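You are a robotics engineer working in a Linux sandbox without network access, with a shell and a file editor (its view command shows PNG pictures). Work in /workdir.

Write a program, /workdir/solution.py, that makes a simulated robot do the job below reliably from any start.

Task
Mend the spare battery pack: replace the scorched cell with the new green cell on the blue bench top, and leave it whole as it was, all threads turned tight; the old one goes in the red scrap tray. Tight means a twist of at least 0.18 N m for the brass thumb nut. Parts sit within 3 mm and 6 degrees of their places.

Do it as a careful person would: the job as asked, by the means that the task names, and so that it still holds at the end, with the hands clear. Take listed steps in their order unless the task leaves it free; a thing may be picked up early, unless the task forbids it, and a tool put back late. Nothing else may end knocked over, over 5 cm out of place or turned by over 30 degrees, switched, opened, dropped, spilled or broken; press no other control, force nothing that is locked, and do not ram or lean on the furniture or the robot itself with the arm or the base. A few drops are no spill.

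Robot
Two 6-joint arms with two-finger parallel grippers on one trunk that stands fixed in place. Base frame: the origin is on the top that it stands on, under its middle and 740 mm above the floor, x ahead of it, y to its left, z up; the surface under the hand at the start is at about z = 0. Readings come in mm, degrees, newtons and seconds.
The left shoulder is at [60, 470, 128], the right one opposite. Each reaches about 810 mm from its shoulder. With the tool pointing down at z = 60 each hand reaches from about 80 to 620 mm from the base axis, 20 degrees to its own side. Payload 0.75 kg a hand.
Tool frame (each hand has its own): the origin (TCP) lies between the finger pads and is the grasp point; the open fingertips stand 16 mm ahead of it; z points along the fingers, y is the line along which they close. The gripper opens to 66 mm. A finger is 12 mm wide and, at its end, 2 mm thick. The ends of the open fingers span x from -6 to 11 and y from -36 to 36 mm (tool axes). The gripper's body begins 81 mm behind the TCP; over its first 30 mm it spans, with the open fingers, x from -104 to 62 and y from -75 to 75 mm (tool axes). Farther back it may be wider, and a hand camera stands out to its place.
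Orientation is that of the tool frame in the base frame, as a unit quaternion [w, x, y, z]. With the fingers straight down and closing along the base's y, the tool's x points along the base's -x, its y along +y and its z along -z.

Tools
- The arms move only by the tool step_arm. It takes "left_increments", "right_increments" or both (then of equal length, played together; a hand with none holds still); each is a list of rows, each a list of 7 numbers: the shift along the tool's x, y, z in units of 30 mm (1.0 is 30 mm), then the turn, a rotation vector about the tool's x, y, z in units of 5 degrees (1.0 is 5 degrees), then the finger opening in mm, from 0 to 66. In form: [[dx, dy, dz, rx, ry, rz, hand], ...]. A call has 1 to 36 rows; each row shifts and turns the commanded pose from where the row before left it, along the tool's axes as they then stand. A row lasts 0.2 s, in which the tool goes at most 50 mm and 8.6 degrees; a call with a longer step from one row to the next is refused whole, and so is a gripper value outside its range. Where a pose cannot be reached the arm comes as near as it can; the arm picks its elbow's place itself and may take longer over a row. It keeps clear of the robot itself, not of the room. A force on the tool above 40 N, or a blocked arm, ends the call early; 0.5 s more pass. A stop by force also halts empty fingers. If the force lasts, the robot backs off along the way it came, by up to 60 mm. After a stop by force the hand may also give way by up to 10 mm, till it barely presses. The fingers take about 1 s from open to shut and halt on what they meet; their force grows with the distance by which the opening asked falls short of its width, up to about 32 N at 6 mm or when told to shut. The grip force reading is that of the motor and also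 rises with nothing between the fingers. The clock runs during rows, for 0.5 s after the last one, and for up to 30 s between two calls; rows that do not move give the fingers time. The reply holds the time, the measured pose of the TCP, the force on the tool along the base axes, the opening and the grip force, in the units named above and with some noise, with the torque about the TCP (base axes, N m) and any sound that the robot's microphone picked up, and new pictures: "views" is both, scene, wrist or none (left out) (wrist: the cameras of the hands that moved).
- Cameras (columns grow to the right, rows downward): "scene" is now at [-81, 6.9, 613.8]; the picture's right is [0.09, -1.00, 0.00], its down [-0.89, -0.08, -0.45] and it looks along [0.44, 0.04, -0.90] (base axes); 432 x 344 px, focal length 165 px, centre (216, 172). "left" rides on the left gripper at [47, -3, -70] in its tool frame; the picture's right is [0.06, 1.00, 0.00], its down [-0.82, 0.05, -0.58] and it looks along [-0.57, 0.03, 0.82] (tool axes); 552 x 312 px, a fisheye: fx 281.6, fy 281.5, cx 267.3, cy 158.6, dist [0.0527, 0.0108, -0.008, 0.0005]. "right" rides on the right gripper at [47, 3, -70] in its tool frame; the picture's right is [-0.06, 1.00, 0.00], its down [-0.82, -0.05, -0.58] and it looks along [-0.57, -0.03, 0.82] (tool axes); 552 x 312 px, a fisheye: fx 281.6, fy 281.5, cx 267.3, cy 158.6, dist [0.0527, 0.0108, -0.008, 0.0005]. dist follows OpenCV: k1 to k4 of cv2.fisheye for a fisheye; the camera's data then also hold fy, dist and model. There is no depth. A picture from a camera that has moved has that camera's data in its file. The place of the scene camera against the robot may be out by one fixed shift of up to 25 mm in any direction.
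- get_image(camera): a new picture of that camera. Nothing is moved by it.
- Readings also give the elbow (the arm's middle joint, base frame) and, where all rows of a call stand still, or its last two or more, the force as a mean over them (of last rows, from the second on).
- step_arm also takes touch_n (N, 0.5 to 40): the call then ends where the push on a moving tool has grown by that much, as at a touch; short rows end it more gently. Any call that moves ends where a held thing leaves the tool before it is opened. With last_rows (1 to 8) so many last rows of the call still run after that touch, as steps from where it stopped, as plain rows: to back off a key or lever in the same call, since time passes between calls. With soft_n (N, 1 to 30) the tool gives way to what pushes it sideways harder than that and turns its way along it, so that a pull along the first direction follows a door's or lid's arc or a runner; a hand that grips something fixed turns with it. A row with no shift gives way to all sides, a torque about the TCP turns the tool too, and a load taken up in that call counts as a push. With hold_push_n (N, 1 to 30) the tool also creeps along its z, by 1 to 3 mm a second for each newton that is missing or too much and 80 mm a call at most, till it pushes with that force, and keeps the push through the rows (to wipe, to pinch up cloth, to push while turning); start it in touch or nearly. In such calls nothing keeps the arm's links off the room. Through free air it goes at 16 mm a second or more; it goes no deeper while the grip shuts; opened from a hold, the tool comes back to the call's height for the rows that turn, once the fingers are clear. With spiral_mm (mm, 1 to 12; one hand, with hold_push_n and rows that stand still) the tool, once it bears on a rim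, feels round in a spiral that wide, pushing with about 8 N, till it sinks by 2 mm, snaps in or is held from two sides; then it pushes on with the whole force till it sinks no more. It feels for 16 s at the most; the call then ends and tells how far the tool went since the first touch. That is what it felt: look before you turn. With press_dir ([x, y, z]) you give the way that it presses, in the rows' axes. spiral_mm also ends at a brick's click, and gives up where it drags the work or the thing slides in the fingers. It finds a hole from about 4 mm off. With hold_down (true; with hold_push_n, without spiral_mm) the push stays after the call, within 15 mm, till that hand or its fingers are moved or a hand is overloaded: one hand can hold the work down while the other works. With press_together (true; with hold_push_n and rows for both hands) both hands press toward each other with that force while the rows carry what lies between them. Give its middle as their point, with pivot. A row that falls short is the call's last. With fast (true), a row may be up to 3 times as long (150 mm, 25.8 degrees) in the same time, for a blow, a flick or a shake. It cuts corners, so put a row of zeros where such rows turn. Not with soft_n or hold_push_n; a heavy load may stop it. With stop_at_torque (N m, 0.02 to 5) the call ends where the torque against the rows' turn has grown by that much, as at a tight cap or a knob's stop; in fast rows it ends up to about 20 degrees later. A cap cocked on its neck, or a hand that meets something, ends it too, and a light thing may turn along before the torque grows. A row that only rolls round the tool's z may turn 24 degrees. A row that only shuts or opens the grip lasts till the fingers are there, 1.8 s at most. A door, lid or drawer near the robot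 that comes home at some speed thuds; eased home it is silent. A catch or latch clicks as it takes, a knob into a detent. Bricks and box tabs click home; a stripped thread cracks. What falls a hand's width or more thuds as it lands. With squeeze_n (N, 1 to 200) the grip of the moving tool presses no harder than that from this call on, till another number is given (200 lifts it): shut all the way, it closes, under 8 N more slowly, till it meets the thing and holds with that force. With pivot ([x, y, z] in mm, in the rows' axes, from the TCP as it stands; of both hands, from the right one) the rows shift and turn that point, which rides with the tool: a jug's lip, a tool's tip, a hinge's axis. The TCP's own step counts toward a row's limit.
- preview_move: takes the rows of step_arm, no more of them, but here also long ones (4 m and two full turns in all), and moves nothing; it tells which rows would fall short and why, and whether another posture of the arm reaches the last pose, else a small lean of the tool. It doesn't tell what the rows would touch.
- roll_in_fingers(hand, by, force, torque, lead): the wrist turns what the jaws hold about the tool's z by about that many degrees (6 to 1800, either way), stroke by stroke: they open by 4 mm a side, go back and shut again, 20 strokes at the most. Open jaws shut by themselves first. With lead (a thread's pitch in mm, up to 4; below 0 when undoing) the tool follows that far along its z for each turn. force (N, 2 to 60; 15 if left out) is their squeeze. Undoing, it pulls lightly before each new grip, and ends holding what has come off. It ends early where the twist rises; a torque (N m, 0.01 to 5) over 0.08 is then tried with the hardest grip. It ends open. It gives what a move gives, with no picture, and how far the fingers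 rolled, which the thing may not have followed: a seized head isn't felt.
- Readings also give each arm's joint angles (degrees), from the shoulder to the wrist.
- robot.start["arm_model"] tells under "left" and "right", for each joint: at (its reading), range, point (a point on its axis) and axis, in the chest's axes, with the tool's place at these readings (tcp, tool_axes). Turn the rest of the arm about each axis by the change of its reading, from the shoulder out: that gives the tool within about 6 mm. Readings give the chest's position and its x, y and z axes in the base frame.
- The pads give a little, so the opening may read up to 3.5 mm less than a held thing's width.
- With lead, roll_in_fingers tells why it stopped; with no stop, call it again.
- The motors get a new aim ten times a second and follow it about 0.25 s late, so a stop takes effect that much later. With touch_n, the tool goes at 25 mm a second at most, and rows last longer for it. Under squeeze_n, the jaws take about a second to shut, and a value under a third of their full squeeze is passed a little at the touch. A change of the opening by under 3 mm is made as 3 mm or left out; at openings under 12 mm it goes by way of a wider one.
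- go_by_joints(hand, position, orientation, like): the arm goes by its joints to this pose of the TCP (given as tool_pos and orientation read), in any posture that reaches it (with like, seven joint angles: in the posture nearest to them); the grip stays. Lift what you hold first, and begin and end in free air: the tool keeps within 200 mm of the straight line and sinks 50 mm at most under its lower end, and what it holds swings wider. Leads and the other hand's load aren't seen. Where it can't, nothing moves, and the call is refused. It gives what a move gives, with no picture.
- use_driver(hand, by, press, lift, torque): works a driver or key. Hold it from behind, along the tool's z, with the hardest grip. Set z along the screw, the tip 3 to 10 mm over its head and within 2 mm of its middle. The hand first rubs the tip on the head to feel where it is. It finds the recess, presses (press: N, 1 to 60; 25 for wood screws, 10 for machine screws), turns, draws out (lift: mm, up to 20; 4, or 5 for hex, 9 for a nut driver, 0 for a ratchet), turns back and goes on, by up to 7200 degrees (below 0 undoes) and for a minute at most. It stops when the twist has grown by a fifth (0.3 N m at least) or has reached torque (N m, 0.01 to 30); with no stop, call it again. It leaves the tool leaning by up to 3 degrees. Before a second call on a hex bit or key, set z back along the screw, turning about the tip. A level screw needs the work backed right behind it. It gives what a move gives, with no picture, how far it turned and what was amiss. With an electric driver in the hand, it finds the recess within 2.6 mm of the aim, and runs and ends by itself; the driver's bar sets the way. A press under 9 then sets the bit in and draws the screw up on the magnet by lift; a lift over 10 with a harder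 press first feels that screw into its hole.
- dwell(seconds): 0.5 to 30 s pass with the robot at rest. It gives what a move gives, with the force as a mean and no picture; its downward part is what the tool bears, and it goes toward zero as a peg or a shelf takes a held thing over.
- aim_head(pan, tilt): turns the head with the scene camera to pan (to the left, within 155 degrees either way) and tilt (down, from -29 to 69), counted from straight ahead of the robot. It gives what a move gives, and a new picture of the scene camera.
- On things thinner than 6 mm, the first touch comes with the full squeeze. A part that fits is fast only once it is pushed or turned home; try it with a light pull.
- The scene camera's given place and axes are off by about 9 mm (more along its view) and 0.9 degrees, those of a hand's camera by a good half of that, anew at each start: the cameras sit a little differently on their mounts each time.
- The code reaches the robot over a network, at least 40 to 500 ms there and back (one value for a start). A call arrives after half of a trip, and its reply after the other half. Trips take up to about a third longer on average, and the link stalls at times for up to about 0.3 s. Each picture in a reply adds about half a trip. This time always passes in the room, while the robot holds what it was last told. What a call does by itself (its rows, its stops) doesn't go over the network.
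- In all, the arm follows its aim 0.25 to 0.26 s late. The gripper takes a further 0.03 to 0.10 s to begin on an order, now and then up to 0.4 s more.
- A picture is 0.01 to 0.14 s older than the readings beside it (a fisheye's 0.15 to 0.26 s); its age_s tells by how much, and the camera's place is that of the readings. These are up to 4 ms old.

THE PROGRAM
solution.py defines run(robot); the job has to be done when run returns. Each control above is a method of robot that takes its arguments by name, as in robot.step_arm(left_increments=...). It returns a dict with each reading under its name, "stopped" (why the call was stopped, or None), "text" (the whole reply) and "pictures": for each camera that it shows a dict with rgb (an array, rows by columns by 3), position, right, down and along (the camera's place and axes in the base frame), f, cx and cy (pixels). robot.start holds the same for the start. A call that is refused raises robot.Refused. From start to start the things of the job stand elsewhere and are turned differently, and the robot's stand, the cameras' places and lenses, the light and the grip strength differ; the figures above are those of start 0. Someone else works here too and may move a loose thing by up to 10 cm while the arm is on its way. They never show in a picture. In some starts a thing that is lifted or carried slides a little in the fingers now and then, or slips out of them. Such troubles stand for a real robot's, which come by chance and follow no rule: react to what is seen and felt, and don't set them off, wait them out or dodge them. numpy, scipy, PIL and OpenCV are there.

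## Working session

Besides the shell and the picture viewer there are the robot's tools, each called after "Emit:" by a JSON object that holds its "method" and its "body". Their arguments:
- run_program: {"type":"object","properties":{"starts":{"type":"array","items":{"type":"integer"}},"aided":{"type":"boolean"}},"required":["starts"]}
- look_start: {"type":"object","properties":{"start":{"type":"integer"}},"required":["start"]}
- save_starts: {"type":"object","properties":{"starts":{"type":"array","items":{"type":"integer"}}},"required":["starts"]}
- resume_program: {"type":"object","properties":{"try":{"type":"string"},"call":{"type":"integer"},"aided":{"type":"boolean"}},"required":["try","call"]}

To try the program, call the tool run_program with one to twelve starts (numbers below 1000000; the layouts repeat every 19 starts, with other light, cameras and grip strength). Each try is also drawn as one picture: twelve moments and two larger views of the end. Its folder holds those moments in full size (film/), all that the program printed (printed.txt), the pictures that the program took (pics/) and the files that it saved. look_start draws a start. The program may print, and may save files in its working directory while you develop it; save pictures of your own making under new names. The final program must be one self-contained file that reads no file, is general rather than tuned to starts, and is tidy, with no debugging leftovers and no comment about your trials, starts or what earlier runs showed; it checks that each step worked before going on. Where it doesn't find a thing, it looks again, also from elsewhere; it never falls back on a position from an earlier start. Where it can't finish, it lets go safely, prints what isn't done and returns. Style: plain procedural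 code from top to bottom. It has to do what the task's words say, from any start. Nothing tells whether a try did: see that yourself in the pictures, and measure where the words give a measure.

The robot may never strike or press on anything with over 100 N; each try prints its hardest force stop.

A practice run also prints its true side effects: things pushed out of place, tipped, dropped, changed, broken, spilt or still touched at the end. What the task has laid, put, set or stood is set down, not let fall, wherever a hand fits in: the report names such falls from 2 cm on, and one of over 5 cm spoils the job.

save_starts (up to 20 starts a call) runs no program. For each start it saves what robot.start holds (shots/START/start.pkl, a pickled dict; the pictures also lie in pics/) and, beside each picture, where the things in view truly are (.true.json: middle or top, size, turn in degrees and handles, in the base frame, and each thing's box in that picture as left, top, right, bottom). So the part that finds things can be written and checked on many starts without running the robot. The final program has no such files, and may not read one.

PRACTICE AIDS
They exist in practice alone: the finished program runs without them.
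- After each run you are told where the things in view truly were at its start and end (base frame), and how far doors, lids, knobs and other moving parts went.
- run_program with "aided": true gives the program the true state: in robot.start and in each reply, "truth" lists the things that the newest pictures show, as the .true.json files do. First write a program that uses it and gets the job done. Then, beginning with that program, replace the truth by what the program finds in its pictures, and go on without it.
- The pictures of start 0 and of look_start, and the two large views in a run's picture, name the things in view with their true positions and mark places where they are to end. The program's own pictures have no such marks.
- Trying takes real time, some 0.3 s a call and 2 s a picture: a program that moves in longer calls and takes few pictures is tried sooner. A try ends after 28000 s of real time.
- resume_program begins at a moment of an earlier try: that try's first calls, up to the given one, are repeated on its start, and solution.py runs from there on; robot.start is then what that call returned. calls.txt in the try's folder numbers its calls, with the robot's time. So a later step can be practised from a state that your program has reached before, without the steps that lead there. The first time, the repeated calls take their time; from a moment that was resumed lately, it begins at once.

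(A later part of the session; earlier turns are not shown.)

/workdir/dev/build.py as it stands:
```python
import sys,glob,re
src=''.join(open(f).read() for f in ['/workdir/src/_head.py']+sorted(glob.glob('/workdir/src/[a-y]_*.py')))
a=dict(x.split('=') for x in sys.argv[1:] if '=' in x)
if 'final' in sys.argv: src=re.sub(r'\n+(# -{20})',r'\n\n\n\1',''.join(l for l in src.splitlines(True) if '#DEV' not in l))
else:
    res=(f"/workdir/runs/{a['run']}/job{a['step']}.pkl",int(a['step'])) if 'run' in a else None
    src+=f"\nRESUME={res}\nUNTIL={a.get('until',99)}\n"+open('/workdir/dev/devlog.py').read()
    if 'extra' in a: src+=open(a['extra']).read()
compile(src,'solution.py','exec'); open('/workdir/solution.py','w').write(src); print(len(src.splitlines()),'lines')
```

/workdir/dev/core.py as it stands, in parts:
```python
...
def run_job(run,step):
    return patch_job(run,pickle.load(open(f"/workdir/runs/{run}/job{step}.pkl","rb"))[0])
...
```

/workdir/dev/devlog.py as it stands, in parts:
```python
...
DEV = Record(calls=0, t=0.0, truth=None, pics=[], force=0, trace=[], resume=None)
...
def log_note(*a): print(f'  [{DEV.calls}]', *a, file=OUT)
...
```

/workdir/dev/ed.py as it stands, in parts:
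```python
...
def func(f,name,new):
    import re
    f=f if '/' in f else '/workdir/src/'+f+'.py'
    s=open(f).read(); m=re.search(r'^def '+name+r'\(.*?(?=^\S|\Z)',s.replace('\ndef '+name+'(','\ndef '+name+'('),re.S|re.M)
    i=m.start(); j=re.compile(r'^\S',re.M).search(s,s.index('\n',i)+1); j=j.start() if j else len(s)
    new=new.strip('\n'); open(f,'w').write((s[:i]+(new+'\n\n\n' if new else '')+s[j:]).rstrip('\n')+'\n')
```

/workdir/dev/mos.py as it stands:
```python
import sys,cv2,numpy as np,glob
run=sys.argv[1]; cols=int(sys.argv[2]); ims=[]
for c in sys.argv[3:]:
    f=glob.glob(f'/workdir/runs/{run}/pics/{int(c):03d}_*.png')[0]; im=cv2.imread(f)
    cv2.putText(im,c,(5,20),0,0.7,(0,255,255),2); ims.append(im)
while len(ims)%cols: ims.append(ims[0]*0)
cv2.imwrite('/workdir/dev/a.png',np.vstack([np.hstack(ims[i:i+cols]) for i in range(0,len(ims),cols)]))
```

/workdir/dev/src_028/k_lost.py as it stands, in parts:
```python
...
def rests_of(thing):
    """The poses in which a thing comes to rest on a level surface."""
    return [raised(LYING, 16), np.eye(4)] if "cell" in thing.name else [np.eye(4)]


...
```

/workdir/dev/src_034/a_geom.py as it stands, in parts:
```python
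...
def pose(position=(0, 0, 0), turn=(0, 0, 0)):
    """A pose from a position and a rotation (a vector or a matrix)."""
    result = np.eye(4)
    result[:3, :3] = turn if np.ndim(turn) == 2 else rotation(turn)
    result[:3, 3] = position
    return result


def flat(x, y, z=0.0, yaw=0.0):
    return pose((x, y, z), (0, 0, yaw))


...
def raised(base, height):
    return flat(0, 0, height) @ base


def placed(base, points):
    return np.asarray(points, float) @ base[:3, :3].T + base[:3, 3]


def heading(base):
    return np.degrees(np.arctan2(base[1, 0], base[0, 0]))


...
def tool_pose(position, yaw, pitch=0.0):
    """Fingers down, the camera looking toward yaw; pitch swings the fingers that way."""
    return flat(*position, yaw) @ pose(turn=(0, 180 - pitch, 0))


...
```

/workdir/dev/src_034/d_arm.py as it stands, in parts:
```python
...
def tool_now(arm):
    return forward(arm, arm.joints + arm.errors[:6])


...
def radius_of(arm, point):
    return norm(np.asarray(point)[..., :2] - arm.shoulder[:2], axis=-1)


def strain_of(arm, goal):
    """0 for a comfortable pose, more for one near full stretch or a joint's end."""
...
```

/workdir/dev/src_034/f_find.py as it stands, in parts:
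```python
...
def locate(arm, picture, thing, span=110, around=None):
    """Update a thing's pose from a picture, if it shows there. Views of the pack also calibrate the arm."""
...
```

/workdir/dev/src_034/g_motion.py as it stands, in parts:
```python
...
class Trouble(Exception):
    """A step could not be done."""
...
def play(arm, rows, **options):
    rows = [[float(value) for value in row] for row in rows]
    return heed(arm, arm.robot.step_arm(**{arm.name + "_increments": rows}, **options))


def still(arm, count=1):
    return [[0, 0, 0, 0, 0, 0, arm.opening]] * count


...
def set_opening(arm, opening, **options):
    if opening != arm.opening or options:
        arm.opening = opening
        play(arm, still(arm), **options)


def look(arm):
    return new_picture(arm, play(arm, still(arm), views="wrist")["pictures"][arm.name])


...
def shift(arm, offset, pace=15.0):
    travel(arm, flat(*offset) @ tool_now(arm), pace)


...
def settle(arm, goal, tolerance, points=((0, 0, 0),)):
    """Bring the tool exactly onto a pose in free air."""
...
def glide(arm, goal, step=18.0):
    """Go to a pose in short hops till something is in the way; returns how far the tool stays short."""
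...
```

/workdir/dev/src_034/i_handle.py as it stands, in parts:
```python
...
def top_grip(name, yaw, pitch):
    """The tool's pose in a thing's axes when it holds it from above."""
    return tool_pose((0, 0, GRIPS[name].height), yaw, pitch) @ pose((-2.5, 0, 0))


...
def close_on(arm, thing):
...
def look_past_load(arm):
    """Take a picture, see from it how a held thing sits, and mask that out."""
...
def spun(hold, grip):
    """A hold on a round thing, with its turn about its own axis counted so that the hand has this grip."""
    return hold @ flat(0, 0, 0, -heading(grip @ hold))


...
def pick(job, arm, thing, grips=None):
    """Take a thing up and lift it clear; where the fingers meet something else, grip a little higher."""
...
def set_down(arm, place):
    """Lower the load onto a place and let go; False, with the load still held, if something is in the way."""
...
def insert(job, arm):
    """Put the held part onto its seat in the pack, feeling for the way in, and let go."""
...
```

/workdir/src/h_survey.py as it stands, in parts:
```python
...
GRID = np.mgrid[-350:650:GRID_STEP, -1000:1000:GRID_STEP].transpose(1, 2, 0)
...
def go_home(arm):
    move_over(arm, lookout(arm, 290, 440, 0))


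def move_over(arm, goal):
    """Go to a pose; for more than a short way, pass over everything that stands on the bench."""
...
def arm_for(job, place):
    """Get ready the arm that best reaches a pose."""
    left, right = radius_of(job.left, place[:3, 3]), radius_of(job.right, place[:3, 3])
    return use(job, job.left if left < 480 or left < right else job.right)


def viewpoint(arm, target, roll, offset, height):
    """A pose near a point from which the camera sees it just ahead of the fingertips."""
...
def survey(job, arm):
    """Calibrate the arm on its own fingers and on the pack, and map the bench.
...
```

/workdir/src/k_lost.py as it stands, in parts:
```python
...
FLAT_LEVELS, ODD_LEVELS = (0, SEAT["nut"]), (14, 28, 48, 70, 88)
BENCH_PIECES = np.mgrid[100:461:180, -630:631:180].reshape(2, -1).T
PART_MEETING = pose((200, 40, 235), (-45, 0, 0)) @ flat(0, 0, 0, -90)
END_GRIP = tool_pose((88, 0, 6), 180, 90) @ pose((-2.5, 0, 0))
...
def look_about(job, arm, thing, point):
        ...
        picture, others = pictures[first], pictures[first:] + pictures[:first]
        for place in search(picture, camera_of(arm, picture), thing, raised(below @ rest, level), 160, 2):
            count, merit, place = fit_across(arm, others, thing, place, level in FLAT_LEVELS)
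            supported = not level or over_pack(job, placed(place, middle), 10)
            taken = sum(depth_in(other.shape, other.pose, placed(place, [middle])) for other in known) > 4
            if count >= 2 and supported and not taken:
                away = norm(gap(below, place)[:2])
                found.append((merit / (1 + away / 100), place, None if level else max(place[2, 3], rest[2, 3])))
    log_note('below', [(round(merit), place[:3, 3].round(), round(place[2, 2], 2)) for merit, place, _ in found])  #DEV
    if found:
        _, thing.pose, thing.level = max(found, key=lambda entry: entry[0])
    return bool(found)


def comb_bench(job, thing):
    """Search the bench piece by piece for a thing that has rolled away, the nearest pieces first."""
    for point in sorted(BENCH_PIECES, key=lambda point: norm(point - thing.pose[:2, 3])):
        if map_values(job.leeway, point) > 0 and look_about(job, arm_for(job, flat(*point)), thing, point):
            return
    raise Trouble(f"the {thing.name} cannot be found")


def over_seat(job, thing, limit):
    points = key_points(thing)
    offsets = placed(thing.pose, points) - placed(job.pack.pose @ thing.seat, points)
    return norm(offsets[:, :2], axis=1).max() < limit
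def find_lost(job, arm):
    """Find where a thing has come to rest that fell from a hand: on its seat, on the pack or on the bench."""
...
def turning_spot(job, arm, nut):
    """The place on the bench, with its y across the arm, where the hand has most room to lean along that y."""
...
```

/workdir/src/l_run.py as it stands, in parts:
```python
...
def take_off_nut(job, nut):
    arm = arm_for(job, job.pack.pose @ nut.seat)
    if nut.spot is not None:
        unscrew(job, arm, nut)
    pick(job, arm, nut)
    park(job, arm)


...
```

View /workdir/dev/a.png

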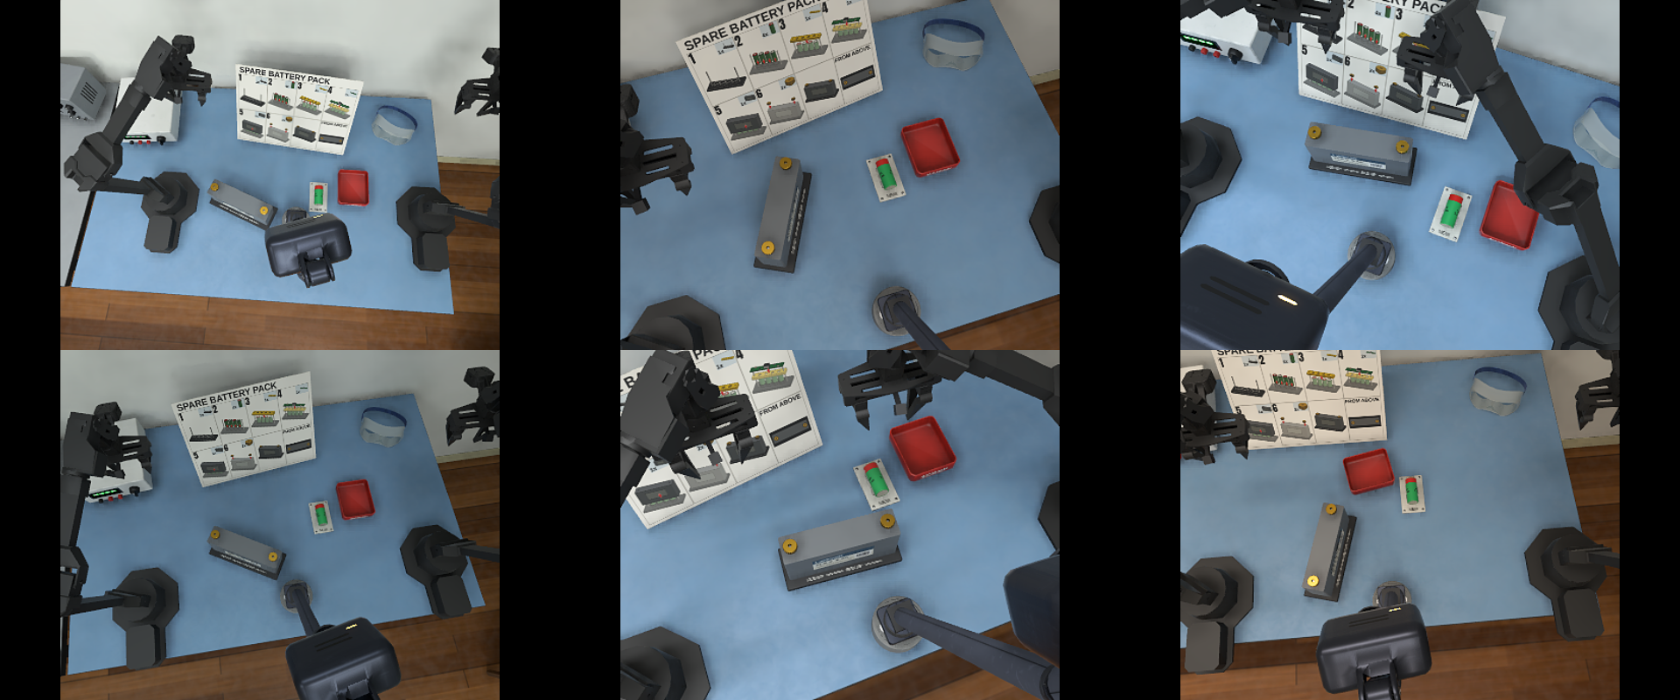

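```bash
cd /workdir; python3 - <<'E'
import sys; sys.path.insert(0,'/workdir/dev'); from ed import *
sub('src/k_lost.py','BENCH_PIECES = np.mgrid[100:461:180, -630:631:180].reshape(2, -1).T\n','')
func('src/k_lost.py','comb_bench','''def comb_bench(job, thing):
    """Search the bench for a thing that has rolled away, piece by piece outward from where it was lost."""
    reach = np.minimum(radius_of(job.left, GRID), radius_of(job.right, GRID))
    ahead = GRID[(job.leeway > 50) & (abs(reach - 360) < 130) & (GRID[..., 0] > 50)]
    point = thing.pose[:2, 3]
    while len(ahead := ahead[norm(ahead - point, axis=1) > 150]):
        point = ahead[norm(ahead - thing.pose[:2, 3], axis=1).argmin()]
        if look_about(job, arm_for(job, flat(*point)), thing, point):
            return
    raise Trouble(f"the {thing.name} cannot be found")
''')
sub('src/k_lost.py','''            comb_bench(job, thing)
        if over_seat''','''            comb_bench(job, thing)
        elif over_seat''')
sub('src/k_lost.py',"log_note('below', [(round(merit), place[:3, 3].round(), round(place[2, 2], 2)) for merit, place, _ in found])","log_note('below', point, [(round(merit), *place[:3, 3].round().tolist(), round(float(place[2, 2]), 1)) for merit, place, _ in sorted(found, key=lambda e: -e[0])[:7]])")
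E
sed -n 1,80p src/k_lost.py
cat > dev/xnut.py <<'E'

def dev_drop(job, arm, nut, place):
    move_over(arm, place @ inv(arm.hold)); look_past_load(arm); settle(arm, place @ inv(arm.hold), 1.0)
    nut.pose = tool_now(arm) @ arm.hold; arm.load = None; arm.lost = nut
    set_opening(arm, 42.0); play(arm, still(arm, 5))
def dev_truth(arm, nut):
    look(arm)
    log_note('TRUTH', [(t.get('centre'),t.get('tilt')) for t in (DEV.truth or []) if 'nut' in t.get('name', '')], 'mine', placed(nut.pose, (0, 0, 8)), nut.pose[:3, 2])
def dev_blind(job, arm, nut, grip):
    set_opening(arm, 60.0); goal = nut.pose @ grip
    move_over(arm, raised(goal, 45)); glide(arm, goal)
    assert close_on(arm, nut)
    shift(arm, (0, 0, 30)); look_past_load(arm)
def dev_topple(job, nut, mode):
    arm = job.left
    log_note('#### mode', mode)
    if mode in (0, 1, 5):
        spot = turning_spot(job, arm, nut)
        pick(job, arm, nut); arm.hold = spun(arm.hold, top_grip('nut', -90, 0)); set_down(arm, spot); nut.level = 0; locate(arm, look(arm), nut)
        for q in range(1 + (mode == 1)):
            dev_blind(job, arm, nut, tool_pose((0, 0, 10 - 4 * q), -90, 90 * q + 50) @ pose((-4, 0, -12)))
            set_down(arm, spot @ rests_of(nut)[q + 1]); arm.lost = nut
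            if mode == 1 and q == 0: find_lost(job, arm)
        if mode == 5:
            ahead = GRID[(job.leeway > 60) & (abs(radius_of(arm, GRID) - 370) < 100) & (GRID[..., 0] > 100)]
            fake = ahead[abs(norm(ahead - spot[:2, 3], axis=1) - 300).argmin()]
            log_note('FAKE', fake, 'is', spot[:2, 3]); nut.pose = flat(*fake, 100)
    else:
        pick(job, arm, nut)
        s = np.sign(nut.seat[0, 3]); side = np.sign(job.pack.pose[:2, 1] @ (1, 0.3))
        x, y = {2: (s * 89, side * 2.0), 3: (s * 50, side * 28.5), 4: (s * 57, 0)}[mode]
        yaw = heading(tool_now(arm) @ arm.hold)
        dev_drop(job, arm, nut, flat(*placed(job.pack.pose, (x, y, 0))[:2], 148, yaw))
def look_round(job):
    go_home(job.right); survey(job, job.left)
    for thing in [*job.parts.values(), *job.nuts]: thing.pose = job.pack.pose @ thing.spot
def steps_of(job):
    first = int(job.left.robot.start['left_tool_pos'][0] * 10) % 3
    def pickn(job): return min(job.nuts, key=lambda n: radius_of(job.left, (job.pack.pose @ n.seat)[:3, 3]))
    def off(job): take_off_nut(job, pickn(job))
    def topple(job, mode): dev_topple(job, pickn(job), mode)
    def check(job): dev_truth(job.left, pickn(job))
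    def back(job):
        nut = pickn(job)
        if nut.spot is None: pick(job, job.left, nut); insert(job, job.left)
    out = [('look', look_round, ()), ('off', off, ())]
    for mode in ((1, 3), (5, 3), (5, 1))[first]: out += [('topple', topple, (mode,)), ('check', check, ())]
    return out + [('back', back, ())]
E
python3 - <<'E'
exec(open('/workdir/dev/core.py').read())
ims=[]
for r in ['034_start1006','034_start1000','034_start1007','034_start1009']:
    job=run_job(r,1); pts=[]
    look_about=lambda job,arm,thing,point: pts.append((point,arm.name,[round(strain_of(arm,viewpoint(arm,np.r_[point,40],roll,o,270))) for roll, o in ((0, (-70, 0)), (75, (-20, -70)), (-75, (-20, 70)))]))
    use=lambda job,arm:arm
    nut=job.nuts[0]; nut.pose=flat(250,400)
    try: comb_bench(job,nut)
    except Trouble: pass
    print(r,len(pts),[(p.tolist(),a[0],s) for p,a,s in pts])
E
python3 -c "import sys; print(sys.version)"
```

```text
# ------------------------------------------------------------------ when something falls

FLAT_LEVELS, ODD_LEVELS = (0, SEAT["nut"]), (14, 28, 48, 70, 88)
PART_MEETING = pose((200, 40, 235), (-45, 0, 0)) @ flat(0, 0, 0, -90)
END_GRIP = tool_pose((88, 0, 6), 180, 90) @ pose((-2.5, 0, 0))


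def fit_across(arm, pictures, thing, place, rests_flat):
    """Fit a pose to several pictures in turn; gives how many agree, their merit and the pose."""
    upright = np.kron(np.eye(2), place[:3, :3])
    doubt = upright.T @ np.diag([8.0, 8, 2.5, 1, 1, 7] if rests_flat else [8.0, 8, 7, 7, 7, 7]) ** 2 @ upright
    state, merits = np.zeros(6), []
    for picture in pictures:
        relative = inv(camera_of(arm, picture)) @ place
        fit = fit_edges(picture, lambda eye: visible_edges(thing.shape, eye), lambda step: nudged(relative, step),
                        state, doubt + np.diag([1, 1, 1, 0.3, 0.3, 0.3]), reaches=WIDE_REACHES)
        if rated(picture, thing.shape, fit, nudged(relative, fit.state)).good:
            state, doubt = fit.state, fit.covariance
            merits.append(fit.merit)
    return len(merits), sum(merits), nudged(place, state)


def over_pack(job, point, margin):
    return (abs(placed(inv(job.pack.pose), point)[:2]) < BASE[0].half + margin).all()


def look_about(job, arm, thing, point):
    """Look from three sides for a fallen thing round a point, on the bench or on the pack."""
    below, pictures, found = flat(*point, 0, heading(thing.pose)), [], []
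    for roll, offset in ((0, (-70, 0)), (75, (-20, -70)), (-75, (-20, 70))):
        view = viewpoint(arm, placed(below, (0, 0, 40)), roll, offset, 270)
        if strain_of(arm, view) < 15:
            move_over(arm, view)
            pictures.append(look(arm))
    levels = FLAT_LEVELS + (() if thing.name == "nut" else ODD_LEVELS)
    middle = (0, 0, max(b.top for b in thing.shape) - 6)
    rests = [flat(0, 0, 0, yaw) @ rest for rest in rests_of(thing)
             for yaw in (range(0, 360, 30) if thing.name == "nut" and abs(rest[2, 2]) < 0.7 else (0,))]
    known = [other for other in (job.pack, *job.parts.values(), *job.nuts)
             if other is not thing and other.spot is None]
    for first, rest, level in product(range(len(pictures)), rests, levels):
        if level and not over_pack(job, below[:3, 3], 130):
            continue
        picture, others = pictures[first], pictures[first:] + pictures[:first]
        for place in search(picture, camera_of(arm, picture), thing, raised(below @ rest, level), 160, 2):
            count, merit, place = fit_across(arm, others, thing, place, level in FLAT_LEVELS)
            supported = not level or over_pack(job, placed(place, middle), 10)
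            taken = sum(depth_in(other.shape, other.pose, placed(place, [middle])) for other in known) > 4
            if count >= 2 and supported and not taken:
                away = norm(gap(below, place)[:2])
                found.append((merit / (1 + away / 100), place, None if level else max(place[2, 3], rest[2, 3])))
    log_note('below', point, [(round(merit), *place[:3, 3].round().tolist(), round(float(place[2, 2]), 1)) for merit, place, _ in sorted(found, key=lambda e: -e[0])[:7]])  #DEV
    if found:
        _, thing.pose, thing.level = max(found, key=lambda entry: entry[0])
    return bool(found)


def comb_bench(job, thing):
    """Search the bench for a thing that has rolled away, piece by piece outward from where it was lost."""
    reach = np.minimum(radius_of(job.left, GRID), radius_of(job.right, GRID))
    ahead = GRID[(job.leeway > 50) & (abs(reach - 360) < 130) & (GRID[..., 0] > 50)]
    point = thing.pose[:2, 3]
    while len(ahead := ahead[norm(ahead - point, axis=1) > 150]):
        point = ahead[norm(ahead - thing.pose[:2, 3], axis=1).argmin()]
        if look_about(job, arm_for(job, flat(*point)), thing, point):
            return
    raise Trouble(f"the {thing.name} cannot be found")


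def over_seat(job, thing, limit):
    points = key_points(thing)
    offsets = placed(thing.pose, points) - placed(job.pack.pose @ thing.seat, points)
    return norm(offsets[:, :2], axis=1).max() < limit


def find_lost(job, arm):
    """Find where a thing has come to rest that fell from a hand: on its seat, on the pack or on the bench."""
    thing = arm.lost
    set_opening(use(job, arm), 66.0)
034_start1006 14 [([175.0, 270.0], 'l', [0, 0, 0]), ([325.0, 530.0], 'l', [0, 0, 0]), ([380.0, 325.0], 'l', [0, 0, 0]), ([305.0, 195.0], 'l', [0, 0, 0]), ([220.0, 640.0], 'l', [0, 0, 0]), ([170.0, 120.0], 'l', [0, 0, 0]), ([300.0, 45.0], 'l', [0, 0, 0]), ([55.0, 20.0], 'l', [0, 0, 0]), ([185.0, -55.0], 'r', [0, 0, 0]), ([355.0, -95.0], 'r', [0, 0, 0]), ([55.0, -135.0], 'r', [0, 0, 0]), ([240.0, -195.0], 'r', [0, 0, 0]), ([430.0, -225.0], 'r', [0, 0, 0]), ([315.0, -325.0], 'r', [0, 0, 0])]
034_start1000 11 [([175.0, 270.0], 'l', [0, 0, 0]), ([380.0, 325.0], 'l', [0, 0, 0]), ([465.0, 450.0], 'l', [0, 0, 0]), ([210.0, 645.0], 'l', [0, 0, 0]), ([250.0, 140.0], 'l', [0, 0, 0]), ([55.0, 175.0], 'l', [0, 0, 0]), ([70.0, 700.0], 'l', [0, 0, 0]), ([130.0, 45.0], 'l', [0, 0, 0]), ([235.0, -65.0], 'r', [0, 0, 0]), ([55.0, -85.0], 'r', [0, 0, 0]), ([160.0, -195.0], 'r', [0, 0, 0])]
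034_start1007 17 [([175.0, 270.0], 'l', [0, 0, 0]), ([325.0, 530.0], 'l', [0, 0, 0]), ([335.0, 275.0], 'l', [0, 0, 0]), ([220.0, 640.0], 'l', [0, 0, 0]), ([260.0, 145.0], 'l', [0, 0, 0]), ([55.0, 175.0], 'l', [0, 0, 0]), ([370.0, 675.0], 'l', [0, 0, 0]), ([80.0, 700.0], 'l', [0, 0, 0]), ([140.0, 50.0], 'l', [0, 0, 0]), ([270.0, -30.0], 'r', [0, 0, 0]), ([135.0, -100.0], 'r', [0, 0, 0]), ([395.0, -115.0], 'r', [0, 0, 0]), ([260.0, -185.0], 'r', [0, 0, 0]), ([60.0, -230.0], 'r', [0, 0, 0]), ([390.0, -265.0], 'r', [0, 0, 0]), ([250.0, -335.0], 'r', [0, 0, 0]), ([380.0, -415.0], 'r', [0, 0, 0])]
034_start1009 16 [([175.0, 270.0], 'l', [0, 0, 0]), ([325.0, 530.0], 'l', [0, 0, 0]), ([380.0, 325.0], 'l', [0, 0, 0]), ([305.0, 195.0], 'l', [0, 0, 0]), ([465.0, 450.0], 'l', [0, 0, 0]), ([220.0, 640.0], 'l', [0, 0, 0]), ([170.0, 120.0], 'l', [0, 0, 0]), ([380.0, 670.0], 'l', [0, 0, 0]), ([300.0, 45.0], 'l', [0, 0, 0]), ([55.0, 20.0], 'l', [0, 0, 0]), ([185.0, -55.0], 'r', [0, 0, 0]), ([355.0, -95.0], 'r', [0, 0, 0]), ([55.0, -135.0], 'r', [0, 0, 0]), ([240.0, -195.0], 'r', [0, 0, 0]), ([430.0, -225.0], 'r', [0, 0, 0]), ([315.0, -325.0], 'r', [0, 0, 0])]
3.13.15 (main, Aug  5 2026, 12:25:43) [GCC 15.3.0]
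```

```bash
cd /workdir; python3 - <<'E'
import json,glob
seen={}
for f in glob.glob('shots/*/pics/*scene.true.json')[:25]:
    for t in json.load(open(f)):
        seen.setdefault(t['name'],t)
for k,t in seen.items(): print(k,{a:b for a,b in t.items() if a not in('name','box')})
E
python3 dev/mos.py 034_start1000 3 1 2 3 4 5 6
```

```text
Traceback (most recent call last):
  File "<stdin>", line 5, in <module>
TypeError: string indices must be integers, not 'str'
Traceback (most recent call last):
  File "/workdir/dev/mos.py", line 4, in <module>
    f=glob.glob(f'/workdir/runs/{run}/pics/{int(c):03d}_*.png')[0]; im=cv2.imread(f)
      ~~~~~~~~~~~~~~~~~~~~~~~~~~~~~~~~~~~~~~~~~~~~~~~~~~~~~~~~~^^^
IndexError: list index out of range
```

View /workdir/dev/a.png

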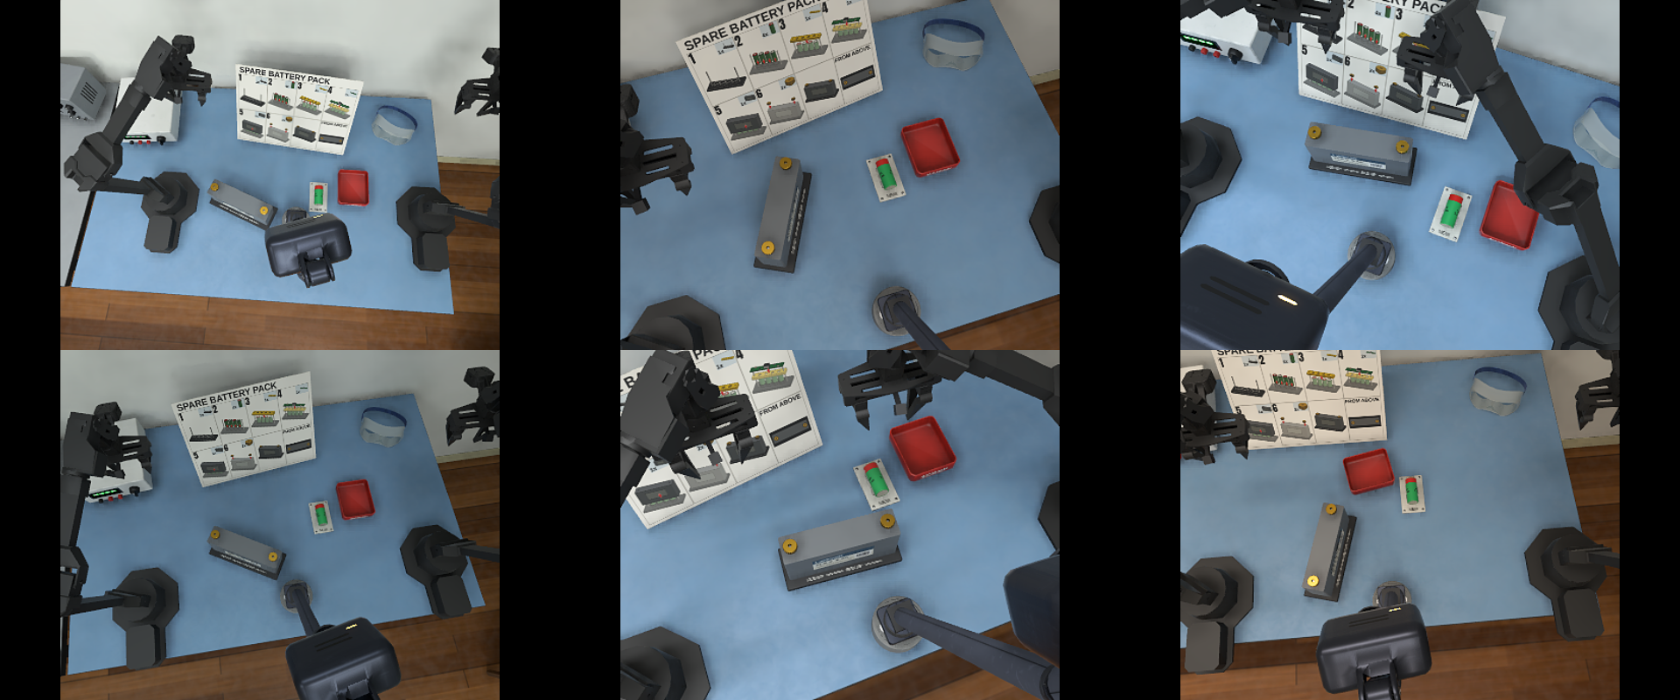

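```bash
cd /workdir; python3 - <<'E'
import sys; sys.path.insert(0,'/workdir/dev'); from ed import *
sub('src/k_lost.py','''    reach = np.minimum(radius_of(job.left, GRID), radius_of(job.right, GRID))
    ahead = GRID[(job.leeway > 50) & (abs(reach - 360) < 130) & (GRID[..., 0] > 50)]
''','''    from_robot = np.min([radius_of(job.left, GRID) - 230, radius_of(job.right, GRID) - 230, norm(GRID, axis=2) - 170], 0)
    ahead = GRID[(job.leeway > 50) & (from_robot > 0) & (abs(GRID[..., 0] - 215) < 135)]
''')
E
awk 'length>120' src/*.py | grep -v '#DEV'
python3 - <<'E'
import sys; sys.path.insert(0,'/workdir/dev'); from ed import *
sub('/workdir/src/k_lost.py','''    from_robot = np.min([radius_of(job.left, GRID) - 230, radius_of(job.right, GRID) - 230, norm(GRID, axis=2) - 170], 0)
    ahead = GRID[(job.leeway > 50) & (from_robot > 0) & (abs(GRID[..., 0] - 215) < 135)]
''','''    roomy = (radius_of(job.left, GRID) > 230) & (radius_of(job.right, GRID) > 230) & (norm(GRID, axis=2) > 170)
    ahead = GRID[roomy & (job.leeway > 50) & (abs(GRID[..., 0] - 215) < 135)]
''')
exec(open('/workdir/dev/core.py').read())
for r in ['034_start1006','034_start1000','034_start1007','034_start1009']:
    job=run_job(r,1); pts=[]
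    look_about=lambda job,arm,thing,point: pts.append((point,arm.name,[round(strain_of(arm,viewpoint(arm,np.r_[point,40],roll,o,270))) for roll, o in ((0, (-70, 0)), (75, (-20, -70)), (-75, (-20, 70)))]))
    use=lambda job,arm:arm
    nut=job.nuts[0]; nut.pose=flat(250,400)
    try: comb_bench(job,nut)
    except Trouble: pass
    print(r,len(pts),[(p.tolist(),a[0],max(s)) for p,a,s in pts])
for s in (1000,1002,1004,1006,1007,1009,1010,1011,117,123):
    import re
    j=run_job(f'034_start{s}',0); print(s, tool_now(j.left)[:3,3], end=' | ')
E
python3 dev/build.py extra=dev/xnut.py && python3 -c "import ast;ast.parse(open('/workdir/solution.py').read())"
```

```text
    from_robot = np.min([radius_of(job.left, GRID) - 230, radius_of(job.right, GRID) - 230, norm(GRID, axis=2) - 170], 0)
034_start1006 13 [([175.0, 270.0], 'l', 0), ([325.0, 530.0], 'l', 0), ([335.0, 275.0], 'l', 0), ([220.0, 640.0], 'l', 0), ([260.0, 145.0], 'l', 0), ([100.0, 140.0], 'l', 0), ([185.0, 15.0], 'l', 0), ([345.0, 20.0], 'l', 0), ([270.0, -110.0], 'r', 0), ([120.0, -125.0], 'r', 0), ([345.0, -240.0], 'r', 0), ([195.0, -255.0], 'r', 0), ([280.0, -380.0], 'r', 0)]
034_start1000 7 [([175.0, 270.0], 'l', 0), ([210.0, 645.0], 'l', 0), ([250.0, 140.0], 'l', 0), ([90.0, 145.0], 'l', 0), ([175.0, 10.0], 'l', 0), ([235.0, -130.0], 'r', 0), ([85.0, -150.0], 'r', 0)]
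034_start1007 13 [([175.0, 270.0], 'l', 0), ([325.0, 530.0], 'l', 0), ([335.0, 275.0], 'l', 0), ([220.0, 640.0], 'l', 0), ([260.0, 145.0], 'l', 0), ([100.0, 140.0], 'l', 0), ([185.0, 15.0], 'l', 0), ([345.0, 20.0], 'l', 0), ([270.0, -110.0], 'r', 0), ([120.0, -125.0], 'r', 0), ([345.0, -240.0], 'r', 0), ([195.0, -255.0], 'r', 0), ([280.0, -380.0], 'r', 0)]
034_start1009 12 [([175.0, 270.0], 'l', 0), ([325.0, 530.0], 'l', 0), ([335.0, 275.0], 'l', 0), ([220.0, 640.0], 'l', 0), ([260.0, 145.0], 'l', 0), ([100.0, 140.0], 'l', 0), ([185.0, 15.0], 'l', 0), ([345.0, 20.0], 'l', 0), ([270.0, -110.0], 'r', 0), ([120.0, -125.0], 'r', 0), ([345.0, -240.0], 'r', 0), ([195.0, -255.0], 'r', 0)]
1000 [264.99 324.04 352.32] | 1002 [257.33 329.74 372.6 ] | 1004 [281.68 214.6  313.85] | 1006 [348.95 370.26 308.15] | 1007 [288.67 204.92 295.59] | 1009 [285.56 305.84 343.93] | 1010 [354.93 446.19 266.4 ] | 1011 [404.05 342.52 265.93] | 117 [324.22 443.41 266.66] | 123 [250.5  366.82 366.01] | 2011 lines
```

Emit:
{"method": "run_program", "body": {"starts": [1000,1002,1004,1006,1007,1009,1010,117], "aided": true}}

```text
start 1000: the program ran to its end; ended at 868 s after 369 calls; force stops 0; side effects: none; picture: runs/035_start1000/film.png
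truly, at the start (base frame, mm): battery pack base middle [48.0, 194.0, 63.0], turned -112.0 degrees; green cell middle [102.0, -79.0, 22.0], turned -90.0 degrees; battery pack hood middle [48.0, 194.0, 65.0], turned -112.0 degrees; brass thumb nut middle [82.0, 280.0, 124.0], turned -112.0 degrees; brass thumb nut middle [14.0, 109.0, 124.0], turned -112.0 degrees; scrap top [140.0, -205.0, 4.0], turned -90.0 degrees; safety goggles middle [410.0, -370.0, 37.0], turned -115.0 degrees; bench meter range knob middle [274.0, 529.0, 50.0], turned to 0.0 degrees (shut 0.0, open 180.0); battery leaflet middle [390.0, 28.0, 133.0], turned -96.0 degrees; bench meter middle [395.0, 600.0, 45.0], turned -85.0 degrees; red scrap tray middle [140.0, -205.0, 16.0], turned -90.0 degrees
truly, at the end (base frame, mm): battery pack base middle [48.0, 195.0, 63.0], turned -112.0 degrees; green cell middle [102.0, -79.0, 22.0], turned -90.0 degrees; battery pack hood middle [48.0, 195.0, 65.0], turned -112.0 degrees; brass thumb nut middle [250.0, 300.0, 11.0], turned 87.0 degrees; brass thumb nut middle [14.0, 109.0, 124.0], turned -112.0 degrees; scrap top [140.0, -205.0, 4.0], turned -90.0 degrees; bench meter range knob middle [274.0, 529.0, 50.0], turned to 0.0 degrees (shut 0.0, open 180.0); safety goggles middle [410.0, -370.0, 37.0], turned -115.0 degrees; bench meter middle [395.0, 600.0, 45.0], turned -85.0 degrees; red scrap tray middle [140.0, -205.0, 16.0], turned -90.0 degrees
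truly, parts that move: bench meter range knob turns from 0 (shut) to 180 (open) degrees: 0 at the start, 0 to 0 on the way, 0 at the end
0:0 1:19 2:79 3:123 4:249 5:267 Trying again: the nut cannot be found.
Trying again: the left arm is held up on its way.
Trying again: the left arm is held up on its way.
Trying again: the left arm is held up on its way.
Trying again: the left arm is held up on its way.
Stopped: the left arm is held up on its way. Not done: check, back.
end call 369 t 867.7

start 1002: the program ran to its end; ended at 561 s after 217 calls; force stops 0; side effects: none; picture: runs/035_start1002/film.png
truly, at the start (base frame, mm): battery pack base middle [269.0, 181.0, 63.0], turned -25.0 degrees; green cell middle [302.0, -79.0, 22.0], turned -90.0 degrees; battery pack hood middle [269.0, 181.0, 65.0], turned -25.0 degrees; brass thumb nut middle [185.0, 220.0, 124.0], turned -25.0 degrees; brass thumb nut middle [352.0, 143.0, 124.0], turned -25.0 degrees; scrap top [340.0, -205.0, 4.0], turned -90.0 degrees; red scrap tray middle [340.0, -205.0, 16.0], turned -90.0 degrees; safety goggles middle [610.0, -370.0, 37.0], turned -115.0 degrees
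truly, at the end (base frame, mm): battery pack base middle [269.0, 181.0, 63.0], turned -25.0 degrees; green cell middle [302.0, -79.0, 22.0], turned -90.0 degrees; battery pack hood middle [269.0, 181.0, 65.0], turned -25.0 degrees; brass thumb nut middle [314.0, 480.0, 13.0], turned 20.0 degrees; brass thumb nut middle [352.0, 143.0, 124.0], turned -25.0 degrees; scrap top [340.0, -205.0, 4.0], turned -90.0 degrees; red scrap tray middle [340.0, -205.0, 16.0], turned -90.0 degrees; safety goggles middle [610.0, -370.0, 37.0], turned -115.0 degrees; bench meter middle [595.0, 600.0, 45.0], turned -85.0 degrees
truly, parts that move: bench meter range knob turns from 0 (shut) to 180 (open) degrees: 0 at the start, 0 to 0 on the way, 0 at the end
0:0 1:19 2:79 3:121 Trying again: the nut cannot be found.
Trying again: the nut cannot be found.
Trying again: the left arm cannot reach [734.  -2. 215.].
Trying again: the left arm cannot reach [734.  -2. 215.].
Trying again: the left arm cannot reach [734.  -2. 215.].
Stopped: the left arm cannot reach [734.  -2. 215.]. Not done: check, topple, check, back.
end call 217 t 560.7

start 1004: the program ran to its end; ended at 794 s after 365 calls; force stops 0; side effects: none; picture: runs/035_start1004/film.png
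truly, at the start (base frame, mm): battery pack base middle [202.0, 102.0, 63.0], turned -80.0 degrees; green cell middle [152.0, -129.0, 22.0], turned -90.0 degrees; battery pack hood middle [202.0, 102.0, 65.0], turned -80.0 degrees; brass thumb nut middle [185.0, 193.0, 124.0], turned -80.0 degrees; brass thumb nut middle [219.0, 12.0, 124.0], turned -80.0 degrees; scrap top [190.0, -255.0, 4.0], turned -90.0 degrees; battery leaflet middle [411.0, 108.0, 133.0], turned -86.0 degrees; red scrap tray middle [190.0, -255.0, 16.0], turned -90.0 degrees; bench meter range knob middle [324.0, 479.0, 50.0], turned to 0.0 degrees (shut 0.0, open 180.0)
truly, at the end (base frame, mm): battery pack base middle [202.0, 102.0, 63.0], turned -80.0 degrees; green cell middle [152.0, -129.0, 22.0], turned -90.0 degrees; battery pack hood middle [202.0, 102.0, 65.0], turned -80.0 degrees; brass thumb nut middle [185.0, 193.0, 130.0], turned 29.0 degrees; brass thumb nut middle [219.0, 12.0, 124.0], turned -80.0 degrees; scrap top [190.0, -255.0, 4.0], turned -90.0 degrees; bench meter range knob middle [324.0, 479.0, 50.0], turned to 0.0 degrees (shut 0.0, open 180.0); safety goggles middle [460.0, -420.0, 37.0], turned -115.0 degrees; bench meter middle [446.0, 550.0, 45.0], turned -85.0 degrees; red scrap tray middle [190.0, -255.0, 16.0], turned -90.0 degrees; battery leaflet middle [423.0, 109.0, 133.0], turned -88.0 degrees
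truly, parts that move: bench meter range knob turns from 0 (shut) to 180 (open) degrees: 0 at the start, 0 to 0 on the way, 0 at the end
0:0 1:19 2:80 3:148 4:246 5:264 6:335 The pack is mended.
end call 365 t 793.6

start 1006: the program ran to its end; ended at 1077 s after 545 calls; force stops 0; side effects: none; picture: runs/035_start1006/film.png
truly, at the start (base frame, mm): battery pack base middle [160.0, 133.0, 63.0], turned -120.0 degrees; green cell middle [252.0, -129.0, 22.0], turned -90.0 degrees; battery pack hood middle [160.0, 133.0, 65.0], turned -120.0 degrees; brass thumb nut middle [206.0, 213.0, 124.0], turned -120.0 degrees; brass thumb nut middle [113.0, 54.0, 124.0], turned -120.0 degrees; scrap top [290.0, -255.0, 4.0], turned -90.0 degrees; bench meter range knob middle [424.0, 479.0, 50.0], turned to 0.0 degrees (shut 0.0, open 180.0); safety goggles middle [560.0, -420.0, 37.0], turned -115.0 degrees; bench meter middle [545.0, 550.0, 45.0], turned -85.0 degrees; red scrap tray middle [290.0, -255.0, 16.0], turned -90.0 degrees; battery leaflet middle [544.0, 65.0, 133.0], turned -83.0 degrees
truly, at the end (base frame, mm): battery pack base middle [160.0, 133.0, 63.0], turned -120.0 degrees; green cell middle [252.0, -129.0, 22.0], turned -90.0 degrees; battery pack hood middle [160.0, 133.0, 65.0], turned -120.0 degrees; brass thumb nut middle [285.0, 465.0, 13.0], turned 0.0 degrees; brass thumb nut middle [113.0, 54.0, 124.0], turned -120.0 degrees; scrap top [290.0, -255.0, 4.0], turned -90.0 degrees; bench meter range knob middle [424.0, 479.0, 50.0], turned to 0.0 degrees (shut 0.0, open 180.0); red scrap tray middle [290.0, -255.0, 16.0], turned -90.0 degrees; safety goggles middle [560.0, -420.0, 37.0], turned -115.0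 degrees; bench meter middle [545.0, 550.0, 45.0], turned -85.0 degrees
truly, parts that move: bench meter range knob turns from 0 (shut) to 180 (open) degrees: 0 at the start, 0 to 0 on the way, 0 at the end
0:0 1:19 2:79 3:150 Trying again: the nut slipped out of the left hand.
Trying again: the nut slipped out of the left hand.
Trying again: the hand does not get round the nut.
Trying again: the hand does not get round the nut.
Trying again: the hand does not get round the nut.
Stopped: the hand does not get round the nut. Not done: check, topple, check, back.
end call 545 t 1077.4

start 1007: the program ran to its end; ended at 857 s after 371 calls; force stops 0; side effects: none; picture: runs/035_start1007/film.png
truly, at the start (base frame, mm): battery pack base middle [175.0, 52.0, 63.0], turned -95.0 degrees; green cell middle [302.0, -79.0, 22.0], turned -90.0 degrees; battery pack hood middle [175.0, 52.0, 65.0], turned -95.0 degrees; brass thumb nut middle [183.0, 144.0, 124.0], turned -95.0 degrees; brass thumb nut middle [166.0, -39.0, 124.0], turned -95.0 degrees; scrap top [340.0, -205.0, 4.0], turned -90.0 degrees; battery leaflet middle [499.0, 217.0, 133.0], turned -82.0 degrees; red scrap tray middle [340.0, -205.0, 16.0], turned -90.0 degrees; bench meter range knob middle [474.0, 529.0, 50.0], turned to 0.0 degrees (shut 0.0, open 180.0)
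truly, at the end (base frame, mm): battery pack base middle [175.0, 52.0, 63.0], turned -95.0 degrees; green cell middle [302.0, -79.0, 22.0], turned -90.0 degrees; battery pack hood middle [175.0, 52.0, 65.0], turned -95.0 degrees; brass thumb nut middle [183.0, 144.0, 130.0], turned -142.0 degrees; brass thumb nut middle [166.0, -39.0, 124.0], turned -95.0 degrees; scrap top [340.0, -205.0, 4.0], turned -90.0 degrees; battery leaflet middle [499.0, 217.0, 133.0], turned -82.0 degrees; red scrap tray middle [340.0, -205.0, 16.0], turned -90.0 degrees; safety goggles middle [610.0, -370.0, 37.0], turned -115.0 degrees
truly, parts that move: bench meter range knob turns from 0 (shut) to 180 (open) degrees: 0 at the start, 0 to 0 on the way, 0 at the end
0:0 1:19 2:79 3:123 4:217 5:236 6:339 The pack is mended.
end call 371 t 856.9

start 1009: the program ran to its end; ended at 1051 s after 378 calls; force stops 0; side effects: none; picture: runs/035_start1009/film.png
truly, at the start (base frame, mm): battery pack base middle [140.0, 156.0, 63.0], turned -15.0 degrees; green cell middle [302.0, -79.0, 22.0], turned -90.0 degrees; battery pack hood middle [140.0, 156.0, 65.0], turned -15.0 degrees; brass thumb nut middle [51.0, 181.0, 124.0], turned -15.0 degrees; brass thumb nut middle [228.0, 132.0, 124.0], turned -15.0 degrees; scrap top [375.0, 38.0, 4.0], turned 11.0 degrees; battery leaflet middle [578.0, 187.0, 133.0], turned -91.0 degrees; safety goggles middle [610.0, -370.0, 37.0], turned -115.0 degrees; red scrap tray middle [375.0, 38.0, 16.0], turned 11.0 degrees
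truly, at the end (base frame, mm): battery pack base middle [140.0, 156.0, 63.0], turned -15.0 degrees; green cell middle [302.0, -79.0, 22.0], turned -90.0 degrees; battery pack hood middle [140.0, 156.0, 65.0], turned -15.0 degrees; brass thumb nut middle [282.0, 483.0, 13.0], turned -175.0 degrees; brass thumb nut middle [228.0, 132.0, 124.0], turned -15.0 degrees; scrap top [375.0, 38.0, 4.0], turned 11.0 degrees; bench meter range knob middle [474.0, 529.0, 50.0], turned to 0.0 degrees (shut 0.0, open 180.0); safety goggles middle [610.0, -370.0, 37.0], turned -115.0 degrees; bench meter middle [595.0, 600.0, 45.0], turned -85.0 degrees; battery leaflet middle [578.0, 187.0, 133.0], turned -91.0 degrees
truly, parts that move: bench meter range knob turns from 0 (shut) to 180 (open) degrees: 0 at the start, 0 to 0 on the way, 0 at the end
0:0 1:19 2:81 Trying again: the nut slipped out of the left hand.
3:223 Trying again: the nut cannot be found.
Trying again: the nut cannot be found.
Trying again: the nut cannot be found.
Trying again: the nut cannot be found.
Trying again: the nut cannot be found.
Stopped: the nut cannot be found. Not done: check, topple, check, back.
end call 378 t 1050.5

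start 1010: the program ran to its end; ended at 829 s after 392 calls; force stops 0; side effects: none; picture: runs/035_start1010/film.png
truly, at the start (base frame, mm): battery pack base middle [155.0, 118.0, 63.0], turned -86.0 degrees; green cell middle [202.0, -79.0, 22.0], turned -90.0 degrees; battery pack hood middle [155.0, 118.0, 65.0], turned -86.0 degrees; brass thumb nut middle [149.0, 209.0, 124.0], turned -86.0 degrees; brass thumb nut middle [161.0, 26.0, 124.0], turned -86.0 degrees; scrap top [240.0, -205.0, 4.0], turned -90.0 degrees; bench meter range knob middle [374.0, 529.0, 50.0], turned to 0.0 degrees (shut 0.0, open 180.0); battery leaflet middle [394.0, 236.0, 133.0], turned -104.0 degrees; bench meter middle [495.0, 600.0, 45.0], turned -85.0 degrees; safety goggles middle [510.0, -370.0, 37.0], turned -115.0 degrees; red scrap tray middle [240.0, -205.0, 16.0], turned -90.0 degrees
truly, at the end (base frame, mm): battery pack base middle [155.0, 118.0, 63.0], turned -86.0 degrees; green cell middle [202.0, -79.0, 22.0], turned -90.0 degrees; battery pack hood middle [155.0, 118.0, 65.0], turned -86.0 degrees; brass thumb nut middle [149.0, 210.0, 130.0], turned -178.0 degrees; brass thumb nut middle [161.0, 26.0, 124.0], turned -86.0 degrees; scrap top [240.0, -205.0, 4.0], turned -90.0 degrees; bench meter range knob middle [374.0, 529.0, 50.0], turned to 0.0 degrees (shut 0.0, open 180.0); battery leaflet middle [394.0, 236.0, 133.0], turned -104.0 degrees; safety goggles middle [510.0, -370.0, 37.0], turned -115.0 degrees; bench meter middle [495.0, 600.0, 45.0], turned -85.0 degrees; red scrap tray middle [240.0, -205.0, 16.0], turned -90.0 degrees
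truly, parts that move: bench meter range knob turns from 0 (shut) to 180 (open) degrees: 0 at the start, 0 to 0 on the way, 0 at the end
0:0 1:19 2:78 3:150 Trying again: the hand does not get round the nut.
4:334 5:352 6:361 The pack is mended.
end call 392 t 828.6

start 117: the program ran to its end; ended at 1199 s after 551 calls; force stops 4, the hardest at 43 N; side effects: none; picture: runs/035_start117/film.png
truly, at the start (base frame, mm): battery pack base middle [155.0, 118.0, 63.0], turned -86.0 degrees; green cell middle [202.0, -79.0, 22.0], turned -90.0 degrees; battery pack hood middle [155.0, 118.0, 65.0], turned -86.0 degrees; brass thumb nut middle [149.0, 209.0, 124.0], turned -86.0 degrees; brass thumb nut middle [161.0, 26.0, 124.0], turned -86.0 degrees; scrap top [240.0, -205.0, 4.0], turned -90.0 degrees; bench meter range knob middle [374.0, 529.0, 50.0], turned to 0.0 degrees (shut 0.0, open 180.0); battery leaflet middle [394.0, 236.0, 133.0], turned -104.0 degrees; bench meter middle [495.0, 600.0, 45.0], turned -85.0 degrees; safety goggles middle [510.0, -370.0, 37.0], turned -115.0 degrees; red scrap tray middle [240.0, -205.0, 16.0], turned -90.0 degrees
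truly, at the end (base frame, mm): battery pack base middle [193.0, 272.0, 63.0], turned -61.0 degrees; green cell middle [202.0, -79.0, 22.0], turned -90.0 degrees; battery pack hood middle [193.0, 272.0, 65.0], turned -61.0 degrees; brass thumb nut middle [149.0, 353.0, 130.0], turned -77.0 degrees; brass thumb nut middle [237.0, 191.0, 124.0], turned -100.0 degrees; scrap top [240.0, -205.0, 4.0], turned -90.0 degrees; bench meter range knob middle [374.0, 529.0, 50.0], turned to 0.0 degrees (shut 0.0, open 180.0); battery leaflet middle [442.0, 229.0, 133.0], turned -95.0 degrees; safety goggles middle [510.0, -370.0, 37.0], turned -115.0 degrees; bench meter middle [495.0, 600.0, 45.0], turned -85.0 degrees; red scrap tray middle [240.0, -205.0, 16.0], turned -90.0 degrees
truly, parts that move: bench meter range knob turns from 0 (shut) to 180 (open) degrees: 0 at the start, 0 to 0 on the way, 0 at the end
0:0 1:19 2:79 3:123 Trying again: the nut cannot be found.
Trying again: the left arm is held up on its way.
Trying again: the left arm is held up on its way.
Trying again: the left arm is held up on its way.
Trying again: the nut slipped out of the left hand.
4:309 5:377 6:504 The pack is mended.
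end call 543 t 1199.1
```

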